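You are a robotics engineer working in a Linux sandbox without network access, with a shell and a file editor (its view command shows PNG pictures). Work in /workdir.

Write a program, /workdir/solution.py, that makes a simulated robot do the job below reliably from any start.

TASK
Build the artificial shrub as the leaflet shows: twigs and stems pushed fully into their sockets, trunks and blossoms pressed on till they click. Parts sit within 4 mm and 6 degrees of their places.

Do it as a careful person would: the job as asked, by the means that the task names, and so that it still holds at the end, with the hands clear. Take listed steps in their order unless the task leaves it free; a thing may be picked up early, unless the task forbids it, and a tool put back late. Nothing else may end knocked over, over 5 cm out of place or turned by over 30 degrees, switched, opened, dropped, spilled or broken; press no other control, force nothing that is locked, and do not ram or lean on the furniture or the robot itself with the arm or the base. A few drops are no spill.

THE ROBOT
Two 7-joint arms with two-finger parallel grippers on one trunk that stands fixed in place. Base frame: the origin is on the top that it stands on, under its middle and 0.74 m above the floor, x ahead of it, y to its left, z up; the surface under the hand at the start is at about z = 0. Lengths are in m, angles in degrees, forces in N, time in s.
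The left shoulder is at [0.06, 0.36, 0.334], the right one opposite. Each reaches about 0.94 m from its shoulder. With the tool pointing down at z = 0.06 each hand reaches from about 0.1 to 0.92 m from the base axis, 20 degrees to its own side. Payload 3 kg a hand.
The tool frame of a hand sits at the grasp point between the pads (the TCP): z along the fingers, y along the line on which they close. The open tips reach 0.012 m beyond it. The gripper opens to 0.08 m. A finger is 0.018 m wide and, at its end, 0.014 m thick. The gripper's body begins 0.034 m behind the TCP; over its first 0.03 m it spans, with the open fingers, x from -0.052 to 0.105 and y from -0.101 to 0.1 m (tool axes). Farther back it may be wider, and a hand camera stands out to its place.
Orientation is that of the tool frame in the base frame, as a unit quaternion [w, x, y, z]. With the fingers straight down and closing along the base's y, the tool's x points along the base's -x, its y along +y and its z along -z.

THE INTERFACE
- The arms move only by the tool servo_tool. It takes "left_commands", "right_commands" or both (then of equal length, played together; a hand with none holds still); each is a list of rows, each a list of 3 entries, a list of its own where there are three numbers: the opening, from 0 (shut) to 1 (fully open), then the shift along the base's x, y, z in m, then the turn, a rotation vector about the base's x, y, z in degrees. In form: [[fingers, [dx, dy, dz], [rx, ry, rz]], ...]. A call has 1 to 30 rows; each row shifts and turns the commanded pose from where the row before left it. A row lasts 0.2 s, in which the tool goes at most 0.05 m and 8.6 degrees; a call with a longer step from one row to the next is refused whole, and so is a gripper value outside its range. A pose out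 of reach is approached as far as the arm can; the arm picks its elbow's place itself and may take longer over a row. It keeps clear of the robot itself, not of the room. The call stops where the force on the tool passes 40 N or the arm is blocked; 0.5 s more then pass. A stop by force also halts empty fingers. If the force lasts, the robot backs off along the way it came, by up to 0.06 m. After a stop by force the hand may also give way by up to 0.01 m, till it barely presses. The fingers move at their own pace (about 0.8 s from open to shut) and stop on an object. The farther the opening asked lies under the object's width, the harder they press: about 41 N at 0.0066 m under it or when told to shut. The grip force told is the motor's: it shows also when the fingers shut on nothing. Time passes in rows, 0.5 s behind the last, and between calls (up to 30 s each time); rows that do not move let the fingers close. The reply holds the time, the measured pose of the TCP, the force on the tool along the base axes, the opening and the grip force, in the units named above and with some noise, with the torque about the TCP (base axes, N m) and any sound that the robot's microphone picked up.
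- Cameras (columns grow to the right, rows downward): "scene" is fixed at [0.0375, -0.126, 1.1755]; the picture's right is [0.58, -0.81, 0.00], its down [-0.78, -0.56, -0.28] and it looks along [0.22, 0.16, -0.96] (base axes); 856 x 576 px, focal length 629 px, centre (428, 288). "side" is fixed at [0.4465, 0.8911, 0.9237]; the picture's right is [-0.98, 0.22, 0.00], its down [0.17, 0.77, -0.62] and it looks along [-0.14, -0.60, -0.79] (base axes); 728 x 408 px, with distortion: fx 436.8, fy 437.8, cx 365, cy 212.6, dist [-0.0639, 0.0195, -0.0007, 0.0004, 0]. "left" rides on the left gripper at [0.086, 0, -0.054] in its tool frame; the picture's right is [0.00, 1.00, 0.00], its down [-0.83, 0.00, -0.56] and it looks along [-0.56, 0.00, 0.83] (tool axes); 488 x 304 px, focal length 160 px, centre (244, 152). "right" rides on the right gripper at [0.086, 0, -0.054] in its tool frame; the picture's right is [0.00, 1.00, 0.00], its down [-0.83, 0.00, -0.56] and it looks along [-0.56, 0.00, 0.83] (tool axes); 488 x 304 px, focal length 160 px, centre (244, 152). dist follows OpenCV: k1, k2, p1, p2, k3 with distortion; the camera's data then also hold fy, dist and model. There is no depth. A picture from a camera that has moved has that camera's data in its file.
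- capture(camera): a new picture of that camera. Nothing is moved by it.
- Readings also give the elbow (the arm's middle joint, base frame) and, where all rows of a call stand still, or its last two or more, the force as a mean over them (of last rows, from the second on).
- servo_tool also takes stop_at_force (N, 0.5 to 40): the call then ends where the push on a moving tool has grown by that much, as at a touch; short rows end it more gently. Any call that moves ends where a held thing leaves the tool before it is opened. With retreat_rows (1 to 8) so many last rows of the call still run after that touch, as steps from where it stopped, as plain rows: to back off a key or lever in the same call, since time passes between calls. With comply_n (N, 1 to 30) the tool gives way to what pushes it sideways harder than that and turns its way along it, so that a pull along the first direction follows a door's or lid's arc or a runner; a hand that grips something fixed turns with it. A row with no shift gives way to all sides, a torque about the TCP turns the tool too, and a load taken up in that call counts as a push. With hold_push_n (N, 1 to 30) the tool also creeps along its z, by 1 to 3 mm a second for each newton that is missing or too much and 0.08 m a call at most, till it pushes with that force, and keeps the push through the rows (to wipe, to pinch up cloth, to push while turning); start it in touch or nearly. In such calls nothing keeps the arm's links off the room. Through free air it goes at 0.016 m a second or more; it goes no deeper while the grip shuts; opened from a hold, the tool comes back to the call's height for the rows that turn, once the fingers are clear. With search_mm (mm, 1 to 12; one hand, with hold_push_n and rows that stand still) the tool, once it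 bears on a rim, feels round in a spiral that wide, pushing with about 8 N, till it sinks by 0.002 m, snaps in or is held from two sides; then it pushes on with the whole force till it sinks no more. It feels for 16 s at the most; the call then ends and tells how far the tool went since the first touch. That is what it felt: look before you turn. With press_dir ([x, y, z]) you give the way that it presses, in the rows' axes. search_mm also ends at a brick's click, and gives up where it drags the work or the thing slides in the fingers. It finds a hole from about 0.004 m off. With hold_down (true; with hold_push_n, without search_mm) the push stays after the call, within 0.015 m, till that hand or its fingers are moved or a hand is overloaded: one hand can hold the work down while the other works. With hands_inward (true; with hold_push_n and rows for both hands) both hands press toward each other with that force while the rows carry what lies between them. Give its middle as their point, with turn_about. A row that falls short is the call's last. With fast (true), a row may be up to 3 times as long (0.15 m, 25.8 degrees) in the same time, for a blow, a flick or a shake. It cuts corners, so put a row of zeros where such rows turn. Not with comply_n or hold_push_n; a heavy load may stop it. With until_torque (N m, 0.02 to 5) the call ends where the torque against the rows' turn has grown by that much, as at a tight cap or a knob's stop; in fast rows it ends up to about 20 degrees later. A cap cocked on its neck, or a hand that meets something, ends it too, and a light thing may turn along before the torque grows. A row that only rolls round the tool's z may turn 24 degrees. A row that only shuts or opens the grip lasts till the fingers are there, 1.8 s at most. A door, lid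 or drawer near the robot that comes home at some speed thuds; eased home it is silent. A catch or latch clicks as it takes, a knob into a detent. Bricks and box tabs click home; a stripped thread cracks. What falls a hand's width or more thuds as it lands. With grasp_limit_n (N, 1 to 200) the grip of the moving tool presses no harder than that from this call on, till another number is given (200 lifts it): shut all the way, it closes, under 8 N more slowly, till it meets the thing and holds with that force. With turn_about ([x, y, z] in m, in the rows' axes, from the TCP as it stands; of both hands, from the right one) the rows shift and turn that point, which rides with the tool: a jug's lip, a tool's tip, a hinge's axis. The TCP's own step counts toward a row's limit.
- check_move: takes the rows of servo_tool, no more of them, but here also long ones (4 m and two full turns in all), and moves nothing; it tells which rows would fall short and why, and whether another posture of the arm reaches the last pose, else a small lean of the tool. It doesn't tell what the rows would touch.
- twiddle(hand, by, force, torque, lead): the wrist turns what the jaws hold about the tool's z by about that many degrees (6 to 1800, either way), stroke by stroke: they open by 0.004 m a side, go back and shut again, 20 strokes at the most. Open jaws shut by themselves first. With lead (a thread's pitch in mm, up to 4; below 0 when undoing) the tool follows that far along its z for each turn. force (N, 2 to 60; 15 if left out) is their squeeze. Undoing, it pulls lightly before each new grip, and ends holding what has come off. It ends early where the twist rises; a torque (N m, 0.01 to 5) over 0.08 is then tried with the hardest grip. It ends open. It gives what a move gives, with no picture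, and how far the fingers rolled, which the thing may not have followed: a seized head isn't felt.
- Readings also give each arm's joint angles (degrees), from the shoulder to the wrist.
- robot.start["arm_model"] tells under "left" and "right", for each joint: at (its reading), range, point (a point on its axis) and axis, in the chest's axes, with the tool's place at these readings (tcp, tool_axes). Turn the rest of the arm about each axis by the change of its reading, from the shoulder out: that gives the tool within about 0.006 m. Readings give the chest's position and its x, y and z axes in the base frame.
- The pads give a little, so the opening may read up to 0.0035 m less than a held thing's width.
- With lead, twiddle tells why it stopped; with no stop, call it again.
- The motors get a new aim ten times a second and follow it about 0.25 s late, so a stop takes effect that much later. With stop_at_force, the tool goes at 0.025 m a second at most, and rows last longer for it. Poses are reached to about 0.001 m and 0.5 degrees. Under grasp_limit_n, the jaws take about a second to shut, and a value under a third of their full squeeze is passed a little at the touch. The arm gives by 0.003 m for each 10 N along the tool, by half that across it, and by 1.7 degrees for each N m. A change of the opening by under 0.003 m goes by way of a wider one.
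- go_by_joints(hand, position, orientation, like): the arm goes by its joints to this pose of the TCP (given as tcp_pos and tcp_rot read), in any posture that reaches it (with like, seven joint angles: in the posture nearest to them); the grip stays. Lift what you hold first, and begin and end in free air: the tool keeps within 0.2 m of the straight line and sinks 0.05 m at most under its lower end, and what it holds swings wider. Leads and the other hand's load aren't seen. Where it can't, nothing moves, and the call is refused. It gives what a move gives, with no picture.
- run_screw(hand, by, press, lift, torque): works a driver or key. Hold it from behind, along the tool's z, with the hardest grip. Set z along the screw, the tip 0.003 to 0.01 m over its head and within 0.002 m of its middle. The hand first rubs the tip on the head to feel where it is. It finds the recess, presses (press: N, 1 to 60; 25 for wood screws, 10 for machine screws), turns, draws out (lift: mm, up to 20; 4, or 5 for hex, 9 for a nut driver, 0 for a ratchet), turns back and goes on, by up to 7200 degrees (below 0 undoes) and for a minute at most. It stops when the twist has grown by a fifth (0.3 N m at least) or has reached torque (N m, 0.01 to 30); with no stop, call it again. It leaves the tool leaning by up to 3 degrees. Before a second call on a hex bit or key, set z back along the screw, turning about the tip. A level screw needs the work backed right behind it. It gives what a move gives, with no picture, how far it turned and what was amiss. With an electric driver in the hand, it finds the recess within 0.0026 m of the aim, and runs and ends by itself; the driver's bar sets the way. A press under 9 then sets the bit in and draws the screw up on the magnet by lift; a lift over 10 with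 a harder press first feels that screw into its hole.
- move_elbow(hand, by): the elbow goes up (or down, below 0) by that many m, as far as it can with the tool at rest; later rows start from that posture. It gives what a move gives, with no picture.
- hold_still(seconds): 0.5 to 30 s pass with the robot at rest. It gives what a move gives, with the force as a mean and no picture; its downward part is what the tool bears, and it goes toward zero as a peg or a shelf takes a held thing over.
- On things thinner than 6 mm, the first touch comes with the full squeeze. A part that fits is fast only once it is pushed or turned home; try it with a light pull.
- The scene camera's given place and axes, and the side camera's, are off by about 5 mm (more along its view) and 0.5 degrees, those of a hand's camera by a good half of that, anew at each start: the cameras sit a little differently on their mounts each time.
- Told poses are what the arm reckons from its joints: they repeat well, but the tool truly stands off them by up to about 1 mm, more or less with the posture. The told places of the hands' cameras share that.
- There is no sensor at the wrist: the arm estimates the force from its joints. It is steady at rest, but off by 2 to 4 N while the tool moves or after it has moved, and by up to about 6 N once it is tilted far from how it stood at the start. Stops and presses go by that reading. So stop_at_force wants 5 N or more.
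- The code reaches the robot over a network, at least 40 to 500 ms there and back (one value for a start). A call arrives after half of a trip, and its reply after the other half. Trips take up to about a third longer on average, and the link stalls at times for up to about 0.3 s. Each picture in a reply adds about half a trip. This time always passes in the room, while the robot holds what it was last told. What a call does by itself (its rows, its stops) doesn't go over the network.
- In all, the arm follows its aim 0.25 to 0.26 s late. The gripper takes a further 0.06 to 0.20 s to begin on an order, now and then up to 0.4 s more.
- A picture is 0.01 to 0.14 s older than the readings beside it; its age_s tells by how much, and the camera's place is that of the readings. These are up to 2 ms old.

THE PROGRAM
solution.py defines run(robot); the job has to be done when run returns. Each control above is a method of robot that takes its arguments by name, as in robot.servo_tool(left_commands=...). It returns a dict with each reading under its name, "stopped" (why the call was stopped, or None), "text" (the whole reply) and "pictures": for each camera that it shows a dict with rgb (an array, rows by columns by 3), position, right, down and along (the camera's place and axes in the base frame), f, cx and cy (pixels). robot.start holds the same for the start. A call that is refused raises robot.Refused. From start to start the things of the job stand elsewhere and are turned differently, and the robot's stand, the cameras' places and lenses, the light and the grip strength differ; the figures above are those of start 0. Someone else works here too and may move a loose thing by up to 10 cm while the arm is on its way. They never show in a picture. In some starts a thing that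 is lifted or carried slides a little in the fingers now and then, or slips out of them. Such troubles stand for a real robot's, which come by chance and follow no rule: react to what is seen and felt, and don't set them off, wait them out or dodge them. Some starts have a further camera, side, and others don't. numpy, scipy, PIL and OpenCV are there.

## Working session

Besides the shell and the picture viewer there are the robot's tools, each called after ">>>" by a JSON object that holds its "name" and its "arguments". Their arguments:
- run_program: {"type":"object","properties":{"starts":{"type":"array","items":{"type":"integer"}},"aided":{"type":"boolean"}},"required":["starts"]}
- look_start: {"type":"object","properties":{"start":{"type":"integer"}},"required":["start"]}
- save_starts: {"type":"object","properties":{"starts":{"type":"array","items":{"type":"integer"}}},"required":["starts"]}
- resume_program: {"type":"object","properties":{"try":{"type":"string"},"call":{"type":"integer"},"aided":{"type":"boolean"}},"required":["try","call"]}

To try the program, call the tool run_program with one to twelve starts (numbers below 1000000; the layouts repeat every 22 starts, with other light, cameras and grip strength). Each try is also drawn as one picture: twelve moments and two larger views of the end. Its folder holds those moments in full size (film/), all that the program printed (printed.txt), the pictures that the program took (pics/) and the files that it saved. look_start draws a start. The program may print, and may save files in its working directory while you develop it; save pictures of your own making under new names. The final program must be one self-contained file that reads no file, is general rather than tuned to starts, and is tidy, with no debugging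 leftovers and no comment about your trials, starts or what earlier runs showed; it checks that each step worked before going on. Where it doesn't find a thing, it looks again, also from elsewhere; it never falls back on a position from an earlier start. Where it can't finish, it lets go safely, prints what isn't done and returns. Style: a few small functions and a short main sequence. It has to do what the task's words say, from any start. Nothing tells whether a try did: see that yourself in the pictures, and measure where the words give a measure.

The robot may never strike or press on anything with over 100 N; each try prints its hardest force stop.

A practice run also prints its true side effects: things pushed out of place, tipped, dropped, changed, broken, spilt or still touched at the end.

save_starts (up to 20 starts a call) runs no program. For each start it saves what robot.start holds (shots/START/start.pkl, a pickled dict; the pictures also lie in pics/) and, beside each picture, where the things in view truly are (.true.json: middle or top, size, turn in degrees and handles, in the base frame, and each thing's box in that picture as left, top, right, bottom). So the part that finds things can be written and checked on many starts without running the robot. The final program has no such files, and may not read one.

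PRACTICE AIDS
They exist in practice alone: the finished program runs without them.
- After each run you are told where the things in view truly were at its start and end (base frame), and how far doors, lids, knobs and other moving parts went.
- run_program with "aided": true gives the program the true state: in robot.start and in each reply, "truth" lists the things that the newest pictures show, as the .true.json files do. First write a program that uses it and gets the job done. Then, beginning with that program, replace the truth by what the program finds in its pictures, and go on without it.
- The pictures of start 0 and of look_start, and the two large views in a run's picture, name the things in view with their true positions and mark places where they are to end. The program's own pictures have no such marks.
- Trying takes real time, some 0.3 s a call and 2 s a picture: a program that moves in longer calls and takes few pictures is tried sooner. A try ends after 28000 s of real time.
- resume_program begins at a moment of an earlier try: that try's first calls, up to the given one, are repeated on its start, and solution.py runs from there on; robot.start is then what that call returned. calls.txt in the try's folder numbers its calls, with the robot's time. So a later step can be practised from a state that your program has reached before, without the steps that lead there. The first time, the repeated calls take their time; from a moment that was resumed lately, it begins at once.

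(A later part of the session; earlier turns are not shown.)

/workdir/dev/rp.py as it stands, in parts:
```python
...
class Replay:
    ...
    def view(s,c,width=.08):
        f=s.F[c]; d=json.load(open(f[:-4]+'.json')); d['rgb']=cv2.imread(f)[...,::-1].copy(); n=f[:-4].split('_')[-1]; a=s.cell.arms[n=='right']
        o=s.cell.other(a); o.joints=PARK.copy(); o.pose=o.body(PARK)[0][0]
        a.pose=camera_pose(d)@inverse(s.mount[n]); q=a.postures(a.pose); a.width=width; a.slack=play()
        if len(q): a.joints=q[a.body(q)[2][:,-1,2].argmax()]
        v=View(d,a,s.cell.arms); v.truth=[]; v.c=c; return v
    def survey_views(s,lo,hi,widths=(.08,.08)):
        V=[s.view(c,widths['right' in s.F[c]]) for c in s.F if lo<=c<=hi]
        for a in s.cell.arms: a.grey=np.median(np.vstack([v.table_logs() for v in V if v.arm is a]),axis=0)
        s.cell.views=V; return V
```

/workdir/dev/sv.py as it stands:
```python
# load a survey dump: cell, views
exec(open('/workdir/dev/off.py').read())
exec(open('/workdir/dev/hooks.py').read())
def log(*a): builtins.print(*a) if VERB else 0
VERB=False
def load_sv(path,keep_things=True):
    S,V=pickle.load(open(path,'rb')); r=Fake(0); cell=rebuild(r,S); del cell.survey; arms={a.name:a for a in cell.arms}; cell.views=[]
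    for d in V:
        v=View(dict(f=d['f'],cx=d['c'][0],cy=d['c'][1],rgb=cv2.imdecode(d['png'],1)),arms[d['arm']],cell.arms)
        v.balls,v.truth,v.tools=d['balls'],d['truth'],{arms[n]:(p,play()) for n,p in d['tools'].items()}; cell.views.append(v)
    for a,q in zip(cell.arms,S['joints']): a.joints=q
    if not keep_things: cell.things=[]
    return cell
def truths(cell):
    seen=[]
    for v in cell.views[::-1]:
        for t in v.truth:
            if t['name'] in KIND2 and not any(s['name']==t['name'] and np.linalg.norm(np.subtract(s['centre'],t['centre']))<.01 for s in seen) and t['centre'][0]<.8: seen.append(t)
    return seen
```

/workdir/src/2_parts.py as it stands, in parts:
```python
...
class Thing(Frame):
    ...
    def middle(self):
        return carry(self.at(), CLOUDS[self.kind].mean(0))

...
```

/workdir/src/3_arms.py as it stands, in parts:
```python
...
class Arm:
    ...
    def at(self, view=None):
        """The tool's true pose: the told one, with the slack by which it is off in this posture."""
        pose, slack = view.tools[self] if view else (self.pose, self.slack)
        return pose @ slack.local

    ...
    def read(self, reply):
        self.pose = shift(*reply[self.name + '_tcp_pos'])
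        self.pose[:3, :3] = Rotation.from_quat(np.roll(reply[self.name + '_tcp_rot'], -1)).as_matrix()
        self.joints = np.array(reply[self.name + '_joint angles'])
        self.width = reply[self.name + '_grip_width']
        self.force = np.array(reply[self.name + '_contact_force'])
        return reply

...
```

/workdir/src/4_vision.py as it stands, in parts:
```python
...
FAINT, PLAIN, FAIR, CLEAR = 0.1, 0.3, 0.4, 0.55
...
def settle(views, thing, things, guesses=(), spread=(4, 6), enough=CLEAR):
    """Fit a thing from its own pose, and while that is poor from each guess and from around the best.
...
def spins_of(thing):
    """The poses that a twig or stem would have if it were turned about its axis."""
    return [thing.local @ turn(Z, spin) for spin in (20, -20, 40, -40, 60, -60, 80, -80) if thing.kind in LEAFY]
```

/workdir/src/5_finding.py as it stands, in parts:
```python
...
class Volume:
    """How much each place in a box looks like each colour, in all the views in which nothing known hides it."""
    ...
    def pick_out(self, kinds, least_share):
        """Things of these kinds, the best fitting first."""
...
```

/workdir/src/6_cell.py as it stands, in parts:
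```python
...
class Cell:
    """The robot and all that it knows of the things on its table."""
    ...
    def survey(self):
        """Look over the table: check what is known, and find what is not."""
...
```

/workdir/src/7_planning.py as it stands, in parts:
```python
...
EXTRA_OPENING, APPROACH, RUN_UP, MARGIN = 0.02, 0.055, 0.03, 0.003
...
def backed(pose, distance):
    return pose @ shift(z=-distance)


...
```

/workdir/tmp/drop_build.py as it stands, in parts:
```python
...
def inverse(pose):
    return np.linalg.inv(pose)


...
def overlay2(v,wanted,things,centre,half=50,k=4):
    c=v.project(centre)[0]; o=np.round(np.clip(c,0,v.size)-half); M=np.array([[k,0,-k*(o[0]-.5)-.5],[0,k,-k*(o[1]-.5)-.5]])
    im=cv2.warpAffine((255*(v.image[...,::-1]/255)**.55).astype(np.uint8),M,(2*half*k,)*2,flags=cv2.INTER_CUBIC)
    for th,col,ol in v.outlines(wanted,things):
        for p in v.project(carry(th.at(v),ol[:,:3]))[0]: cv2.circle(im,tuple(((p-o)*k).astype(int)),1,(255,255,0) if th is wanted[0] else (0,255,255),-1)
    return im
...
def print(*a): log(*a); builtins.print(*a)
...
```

View /workdir/tmp/a.png

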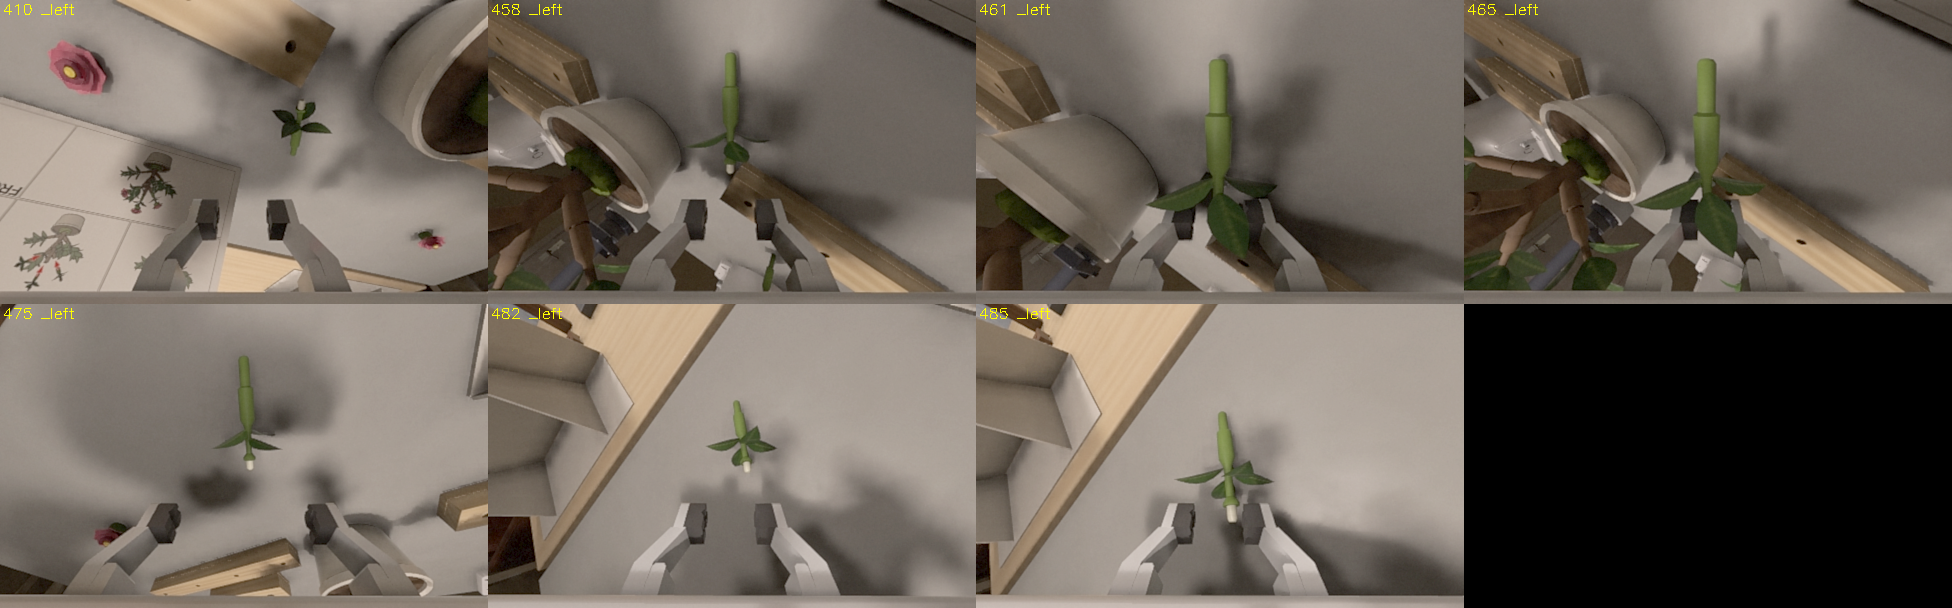

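```bash
cd /workdir; export OMP_NUM_THREADS=1 OPENBLAS_NUM_THREADS=1; cat > tmp/r5.py <<'E'
exec(open('/workdir/dev/rp.py').read())
R=Replay('088_start158'); cell=R.cell
Cell.fly_over=lambda s:None; Cell.look_round=lambda s,*a:[R.view(c) for c in R.F if 41<=c<=60]
R.survey_views(1,40); cell.survey()
np.set_printoptions(precision=3,suppress=True)
cell.things=[t for t in cell.things if t.kind not in('ring','lower','twig','upper')]
V=R.survey_views(494,526,(.03,.03)); T=Volume(V,[t for t in cell.things if t.kind!='stem']).pick_out(['stem']*3,FAIR)
for t in T: print('later',t.at()[:3,3],t.at()[:3,2])
t=max(T,key=lambda t:t.at()[0,3])
vs=[R.view(c,w) for c,w in((475,.08),(482,.03),(485,.03))]
for v in vs:
    P=v.tools[v.arm][0]; print(v.c,'tcp',P[:3,3],'z',P[:3,2],'y',P[:3,1])
    t2=Thing('stem',t.local); s=settle([v],t2,[t2],spins_of(t2)); print('   %.2f'%s,t2.at()[:3,3],t2.at()[:3,2])
cv2.imwrite('/workdir/tmp/a.png',np.hstack([overlay2(v,[t],[t],t.middle(),100,3) for v in vs]))
E
python tmp/r5.py
```

```text
later [ 0.377 -0.531 -0.001] [-0.002  0.008  1.   ]
later [ 0.242 -0.298 -0.001] [-0.001  0.002  1.   ]
later [ 0.645 -0.031  0.006] [-0.789  0.533  0.306]
475 tcp [0.57  0.007 0.091] z [ 0.002  0.002 -1.   ] y [-0.494 -0.869 -0.003]
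   0.69 [ 0.638 -0.031  0.005] [-0.858  0.409  0.312]
482 tcp [0.533 0.021 0.078] z [ 0.712 -0.186 -0.678] y [-0.6   -0.663 -0.448]
   0.19 [ 0.639 -0.03  -0.002] [-0.712  0.43   0.555]
485 tcp [0.572 0.012 0.039] z [ 0.717 -0.198 -0.669] y [-0.596 -0.672 -0.441]
   0.77 [ 0.644 -0.031  0.003] [-0.843  0.44   0.31 ]
```

View /workdir/tmp/a.png

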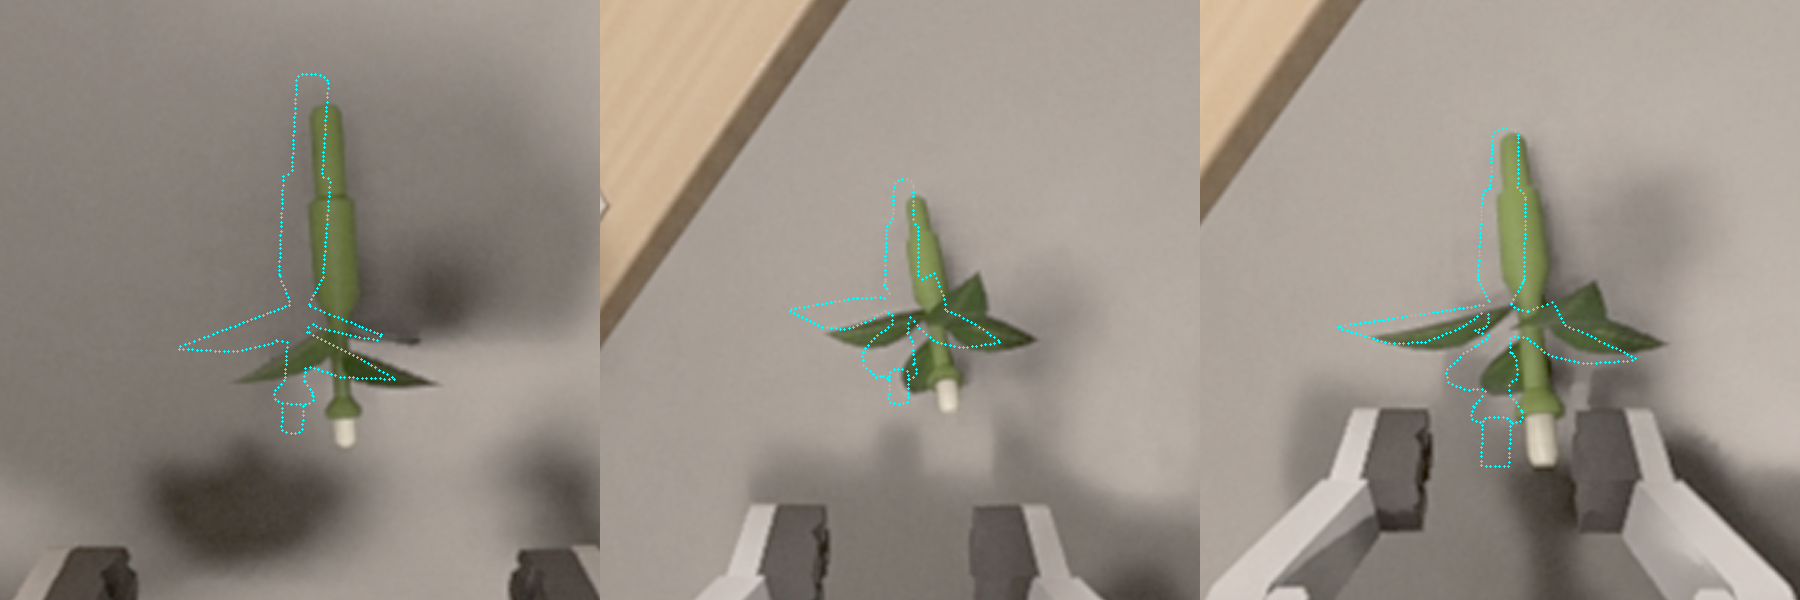

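```bash
cd /workdir; cat src/7_planning.py; export OMP_NUM_THREADS=1 OPENBLAS_NUM_THREADS=1; cat > tmp/r6.py <<'E'
exec(open('/workdir/tmp/r5.py').read().split('V=R.survey_views(494')[0])
V=R.survey_views(411,449,(.03,.03)); T=Volume(V,[t for t in cell.things if t.kind!='stem']).pick_out(['stem']*3,FAIR)
for t in T: print('before',t.at()[:3,3],t.at()[:3,2])
for c in (458,461,465):
    v=R.view(c,.03); P=v.tools[v.arm][0]; print(v.c,'tcp',P[:3,3],'z',P[:3,2],'y',P[:3,1])
E
python tmp/r6.py
```

```text
# ---------------------------------------------------------------- planning

EXTRA_OPENING, APPROACH, RUN_UP, MARGIN = 0.02, 0.055, 0.03, 0.003
Grasp = namedtuple('Grasp', 'pose width cost extra', defaults=[0, EXTRA_OPENING])
Pick = namedtuple('Pick', 'cost thing arm grasp posture seat', defaults=[None])
ALL_ROUND, ACROSS, ALONG, DIAGONAL = range(0, 360, 15), (0, 180), (90, 270), range(45, 360, 90)
ASKEW = [heading + off for heading in ALONG for off in (15, -15, 30, -30)]
# Where each part may be held: the height, how far the TCP stays short of the axis, the headings, and the width there.
# By its top a part can be put in. Held askew it is only carried; held by its foot it is passed to the other hand.
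HANDLES = {
    'top': {'ring': [(0.018, 0, ALL_ROUND, 0.055)],
            'lower': [(0.095, 0, ALONG, 0.0206)],
            'twig': [(0.133, 0, ALONG, 0.0235), (0.145, 0, DIAGONAL, 0.023)],
            'upper': [(0.07, 0, ALL_ROUND, 0.015), (0.074, 0.005, ALL_ROUND, 0.015), (0.072, 0.008, ALONG, 0.015)],
            'stem': [(0.081, 0, ALL_ROUND, 0.01), (0.081, 0.005, ALL_ROUND, 0.01)],
            'blossom': [(0.019, 0, ALL_ROUND, 0.044), (0.017, 0.007, ALL_ROUND, 0.044)]},
    'askew': {'lower': [(0.097, 0, ASKEW, 0.0255)], 'twig': [(0.145, 0, DIAGONAL, 0.023)]},
    'foot': {'lower': [(0.025, 0.004, ALL_ROUND, 0.023), (0.01, 0.004, ACROSS, 0.008), (0.01, 0.004, ALONG, 0.013)],
             'twig': [(0.032, 0.004, ALL_ROUND, 0.012), (0.038, 0.007, ALL_ROUND, 0.012)],
             'upper': [(0.004, 0.005, ALONG, 0.013), (0.004, 0.005, ACROSS, 0.008), (0.026, 0.005, ALL_ROUND, 0.018)],
             'stem': [(0.032, 0.005, ALL_ROUND, 0.012), (0.035, 0.007, ALL_ROUND, 0.012)],
             'blossom': [(0.001, 0.004, ALL_ROUND, 0.023)]}}
# The handles with the tilts of the hand against the part's axis, in the order in which they are tried.
BY_TOP = [('top', tilts) for tilts in ((0, 15), (30,), (45,), (60,))]
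ANYHOW = BY_TOP + [('askew', (0, 15, 30, 45, 60)), ('foot', (90, 105, 120)), ('foot', (135, 150, 165, 180)),
                   ('top', (75, 90)), ('foot', (45, 60, 75)), ('askew', (75, 90))]


def backed(pose, distance):
    return pose @ shift(z=-distance)


def bulk(kind, pose):
    """How wide the part is where the fingers pass on their way to this grasp."""
    x, y, z = carry(inverse(pose), CLOUDS[kind]).T
    return 2 * abs(y[(abs(x) < 0.0105) & (z < 0.0125)]).max()


@functools.cache
def grasp_families(kind, end, tilts):
    """The grasps at this end of a part with the hand tilted so, in families that are alike at the seat."""
    families = {}
    for rank, (height, short, headings, width) in enumerate(HANDLES[end].get(kind, ())):
        def pose_at(heading, tilt):
            return backed(shift(z=height) @ turn(Z, heading) @ DOWN @ turn(Y, tilt), short)

        balls, handle = hand_balls(width), bulk(kind, pose_at(headings[0], 0)) if end == 'top' else width
        for heading, tilt in itertools.product(headings, {*tilts, *np.negative(tilts)} - {-180}):
            pose = pose_at(heading, tilt)
            body = placed(pose, balls[balls[:, 2] < -0.03])
            foot_in_sight = end != 'top' or abs(inverse(pose)[0, 3]) < 0.1
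            if foot_in_sight and bulk(kind, pose) < handle + 0.004 and gap_between(body, part_balls(kind)) > -0.002:
                key = rank, tilt, heading % 180 * (kind in KEYED and end == 'top')
                hidden = max(np.sin(np.radians(tilt + 32)) * (-1 if end == 'foot' else 1) - 0.75, 0)
                families.setdefault(key, []).append(Grasp(pose, width, abs(tilt) / 50 * (end != 'foot') + 10 * hidden + rank))
    return list(families.values())


def pinches(kind):
    """Grasps at random places of a part where the pads meet it from opposite sides, but on no leaf's tip, which sticks in a pad."""
    tips = np.reshape([corners[-1] for _, corners in FOLIAGE.get(kind, ())], (-1, 3))
    cloud = thin_out(np.vstack([fill(corners, 0.002) for _, corners in SHAPES[kind]]), 0.002)
    for spin in Rotation.random(40000, RANDOM).as_rotvec(degrees=True):
        pose = backed(shift(*RANDOM.choice(cloud)) @ turn(spin, 1), 0.004)
        x, y, z = carry(inverse(pose), cloud).T
        passed, on_pad = y[(abs(x) < 0.0105) & (z < 0.0125)], (abs(x) < 0.007) & (abs(z) < 0.009)
        low, high, pad = y[on_pad].min(), y[on_pad].max(), np.c_[x, z][on_pad]
        if 0.007 < high - low < 0.06 and np.ptp(passed) < high - low + 0.002:
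            skew = np.linalg.norm(pad[y[on_pad] < low + 0.001][:, None] - pad[y[on_pad] > high - 0.001], axis=2).min()
            grasp = Grasp(pose @ shift(y=(low + high) / 2), high - low, extra=0.012)
            hand = placed(grasp.pose, hand_balls(grasp.width + grasp.extra))
            pricks = (abs(abs(carry(inverse(grasp.pose), tips)) - Y * grasp.width / 2) < (0.011, 0.003, 0.013)).all(1).any()
            if skew < 0.002 + grasp.width / 5 and not pricks and gap_between(hand, part_balls(kind)) > -0.002:
                yield grasp


def way_up(thing):
    """The shift that frees a part from where it stands."""
    pose = thing.at()
    in_hole = thing.sunk or pose[2, 3] > 0.004 and pose[2, 2] > 0.9
    return shift(*(0.028 * pose[:3, 2] if in_hole else 0.012 * Z))


def best_pick(arm, thing, family, obstacles):
    """The best way to take a part with a grasp of this family, or None."""
    tools = thing.at() @ np.array([grasp.pose for grasp in family])
    balls, picks = hand_balls(family[0].width + family[0].extra), []
    room = obstacles.gap(placed(tools, balls))
    for i in np.argsort(-room + RANDOM.uniform(0, 0.004, len(tools))):
        tool, grasp = tools[i], family[i]
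        if len(picks) == 4 or room[i] < MARGIN or any(a is arm and np.abs(g.pose - grasp.pose).max() < 0.2 for a, g in thing.tried):
            continue
        away = backed(way_up(thing) @ tool, APPROACH)
        plan = arm.plan([backed(tool, APPROACH), tool, way_up(thing) @ tool, away], balls, obstacles, MARGIN)
        if plan and obstacles.gap(placed(away @ inverse(grasp.pose), part_balls(thing.kind))) > 0:
            picks.append(Pick(plan.cost + grasp.cost, thing, arm, grasp, plan.posture))
    return cheapest(picks)


def easiest_pick(cell, thing, tiers, arms=None, without=(), **options):
    """A way to take a part with a grasp of the first tier that has one, or None."""
    obstacles = {arm: cell.obstacles(arm, [thing, *without], **options) for arm in arms or cell.arms}
    picks = (cheapest(best_pick(arm, thing, family, obstacles[arm]) for arm in obstacles
                      for family in grasp_families(thing.kind, *tier)) for tier in tiers)
    return next(filter(None, picks), None)


def place_plan(arm, kind, seat, grasp, obstacles, margin=MARGIN):
    """The best way to put a part that is held so into its seat, tagged with the part's spin, or None."""
    depth, balls, plans = JOINTS[kind].depth, hand_balls(grasp.width + EXTRA_OPENING), []
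    for spin in ACROSS if kind in KEYED else ALL_ROUND:
        poses = [seat.at() @ turn(Z, spin) @ shift(z=z) @ grasp.pose for z in (depth + RUN_UP, depth, 0)]
        plans.append(arm.plan(poses + [backed(poses[-1], APPROACH)], balls, obstacles, margin - 0.003 * (kind == 'ring'), spin))
    return cheapest(plans)


def seat_for(cell, arm):
    """The hardest of the open seats that the load can be brought to as it is held, or None."""
    grasp, obstacles = Grasp(inverse(arm.held()), arm.width), cell.obstacles(arm)
    plans = {seat: place_plan(arm, arm.load.kind, seat, grasp, obstacles) for seat in open_seats(cell.things, arm.load.kind)}
    return max(filter(plans.get, plans), key=lambda seat: plans[seat].cost, default=None)


def choose(cell, things, tiers=BY_TOP):
    """The pick and seat for the next step, with the hand as little tilted as can be.

    Where there is a choice of parts, the hardest seat comes first.
    """
    kind = things[0].kind
    seats, found = open_seats(cell.things, kind), []
    obstacles = {(arm, thing): cell.obstacles(arm, [thing]) for arm in cell.arms for thing in things}
    for tier in tiers:
        options = {seat: [] for seat in seats}
        for arm, family in itertools.product(cell.arms, grasp_families(kind, *tier) if seats else ()):
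            pick = cheapest(best_pick(arm, thing, family, obstacles[arm, thing]) for thing in things)
            for seat in seats if pick else ():
                if plan := place_plan(arm, kind, seat, pick.grasp, obstacles[arm, pick.thing]):
                    options[seat].append(pick._replace(cost=pick.cost + plan.cost, seat=seat))
        found += [cheapest(options[seat]) for seat in seats if options[seat]]
        seats = [seat for seat in seats if not options[seat]]
    return max(found, key=lambda pick: pick.cost, default=None)


def is_hemmed_in(cell, thing):
    """Whether a loose part will be hard to get at beside the shrub when its turn comes."""
    kinds = PARTS[:PARTS.index(thing.kind) + 1]
    ghosts = [Thing(ghost.kind, ghost.at() @ turn(Z, spin) @ np.diag((1.2, 1.2, 1.1, 1)))
              for ghost in yet_to_come(cell.things) if ghost.kind in kinds for spin in (0, 45, 90)]
    then = dict(without=cell.loose(*kinds), also=ghosts)
    if easiest_pick(cell, thing, BY_TOP[:2], **then):
        return False
    return bool(easiest_pick(cell, thing, BY_TOP[:2])) or not easiest_pick(cell, thing, BY_TOP[2:], **then)


def any_pick(cell, thing, without=()):
    """A way to take a part by any of its handles, if need be closer by things than usual, or None."""
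    picks = (easiest_pick(cell, thing, ANYHOW, without=without, dared=dared) for dared in (0, 0.005, 0.012))
    return next(filter(None, picks), None)


def pinch_pick(cell, thing, without=()):
    """A way to take a part none of whose handles can be got at, or None."""
    obstacles = {arm: cell.obstacles(arm, [thing, *without], dared=0.012) for arm in cell.arms}
    picks = (best_pick(arm, thing, [grasp], obstacles[arm]) for grasp in pinches(thing.kind) for arm in cell.arms)
    return cheapest(itertools.islice(filter(None, picks), 12))


def in_the_way(cell, thing, find_pick):
    """A neighbour that has to go before this part can be taken, or None."""
    near = cell.parts_near(thing, 0.25)
    if near and find_pick(cell, thing, near):
        return next((near[i] for i in range(len(near)) if find_pick(cell, thing, near[:i + 1])), None)
    return None


def free_spots(cell, arm):
    """Places on the table within the arm's reach that have room round them, the best first."""
    middle = cell.planter().at()[:3, 3]
    spots = np.mgrid[0.12:0.6:0.03, -0.48:0.5:0.03].reshape(2, -1).T + (0, middle[1])
    points = np.vstack([thing.cloud() for thing in cell.things + yet_to_come(cell.things) if thing is not arm.load] + cell.used_spots)
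    room = cKDTree(points[:, :2]).query(spots)[0]
    for foot in [a.shoulder for a in cell.arms] + [POLE[0]]:
        room = np.minimum(room, np.linalg.norm(spots - foot[:2], axis=1) - 0.13)
    merit = np.minimum(room, 0.11) - 0.1 * np.linalg.norm(spots - middle[:2], axis=1) - 0.2 * np.maximum(0.3 - spots[:, 0], 0)
    return [spots[i] for i in np.argsort(-merit) if room[i] > 0.05 and np.linalg.norm(spots[i] - arm.shoulder[:2]) < 0.85]


def aside_plans(cell, arm):
    """Ways to set the load down on the table, tagged with the tool's pose: upright, else with the hand pointing down."""
    obstacles, spots, balls = cell.obstacles(arm), free_spots(cell, arm), hand_balls(WIDE_OPEN)
    lowest = min(carry(DOWN @ arm.held(), CORNERS[arm.load.kind])[:, 2].min(), -0.016)
    for tool, spot in itertools.product((inverse(arm.held()), shift(z=-lowest) @ DOWN), spots):
        tools = [shift(*spot) @ turn(Z, spin) @ tool for spin in ALL_ROUND[::2]]
        if plan := cheapest(arm.plan([shift(z=RUN_UP) @ t, t, backed(t, APPROACH)], balls, obstacles, MARGIN, t) for t in tools):
            yield plan


def offer_plans(cell, arm):
    """Ways to hold the load out toward the other arm, high over the table, the best first."""
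    obstacles, side = cell.obstacles(arm), np.sign(arm.shoulder[1])
    poses = [shift(0.42, 0, 0.42) @ turn(X, side * lean) @ turn(Z, spin) for lean in (50, 90) for spin in ALL_ROUND[::3]]
    plans = [arm.plan([pose @ inverse(arm.held())], arm.own_balls(), obstacles, 0.03) for pose in poses]
    return sorted(filter(None, plans), key=lambda plan: plan.cost)


before [ 0.376 -0.531  0.001] [-0.006 -0.     1.   ]
before [ 0.242 -0.299  0.   ] [0.004 0.01  1.   ]
before [ 0.467 -0.127  0.004] [-0.821 -0.483  0.305]
458 tcp [ 0.413 -0.187  0.076] z [-0.234  0.361 -0.903] y [ 0.344 -0.837 -0.424]
461 tcp [ 0.4   -0.167  0.029] z [-0.245  0.38  -0.892] y [ 0.33  -0.832 -0.445]
465 tcp [ 0.413 -0.188  0.09 ] z [-0.246  0.38  -0.892] y [ 0.33  -0.832 -0.445]
```

```bash
cd /workdir; export OMP_NUM_THREADS=1 OPENBLAS_NUM_THREADS=1; cat >> tmp/r6.py <<'E'
t=max(T,key=lambda t:t.at()[0,3]); v=R.view(461,.03); print('%.2f'%settle([v],t,[t])); held=inverse(v.tools[v.arm][0])@t.at()
v=R.view(475,.08); laid=backed(v.tools[v.arm][0],-APPROACH)@held; print(laid[:3,3],laid[:3,2])
v2=R.view(482,.03)
for spread,g in (((1.5,2),0),((4,6),0),((4,6),1),((6,15),0)):
  for k in range(3):
    t=Thing('stem',laid); s=settle([v],t,[t],spins_of(t)*g,spread); a=t.at().copy(); print(spread,g,'%.2f'%s,t.at()[:3,3],t.at()[:3,2],'next %.2f'%settle([v2],t,[t],(),(1.5,2)))
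E
python tmp/r6.py | tail -14
```

```text
0.51
[ 0.639 -0.031  0.015] [-0.839  0.475  0.264]
(1.5, 2) 0 0.49 [ 0.639 -0.031  0.01 ] [-0.884  0.419  0.208] next 0.68
(1.5, 2) 0 0.49 [ 0.639 -0.031  0.011] [-0.888  0.422  0.183] next 0.66
(1.5, 2) 0 0.51 [ 0.639 -0.031  0.009] [-0.883  0.416  0.22 ] next 0.75
(4, 6) 0 0.55 [ 0.639 -0.031  0.007] [-0.871  0.411  0.268] next 0.80
(4, 6) 0 0.55 [ 0.639 -0.031  0.007] [-0.871  0.411  0.268] next 0.80
(4, 6) 0 0.55 [ 0.639 -0.031  0.007] [-0.871  0.411  0.268] next 0.80
(4, 6) 1 0.69 [ 0.638 -0.031  0.005] [-0.857  0.409  0.313] next 0.81
(4, 6) 1 0.69 [ 0.638 -0.031  0.005] [-0.857  0.409  0.313] next 0.81
(4, 6) 1 0.69 [ 0.638 -0.031  0.005] [-0.857  0.409  0.313] next 0.81
(6, 15) 0 0.70 [ 0.638 -0.031  0.005] [-0.857  0.409  0.312] next 0.81
(6, 15) 0 0.67 [ 0.638 -0.031  0.005] [-0.859  0.409  0.308] next 0.81
(6, 15) 0 0.63 [ 0.638 -0.031  0.005] [-0.862  0.41   0.299] next 0.81
```

```bash
cd /workdir; cmp solution.py old/solution_088.py && echo same
```

```text
same
```

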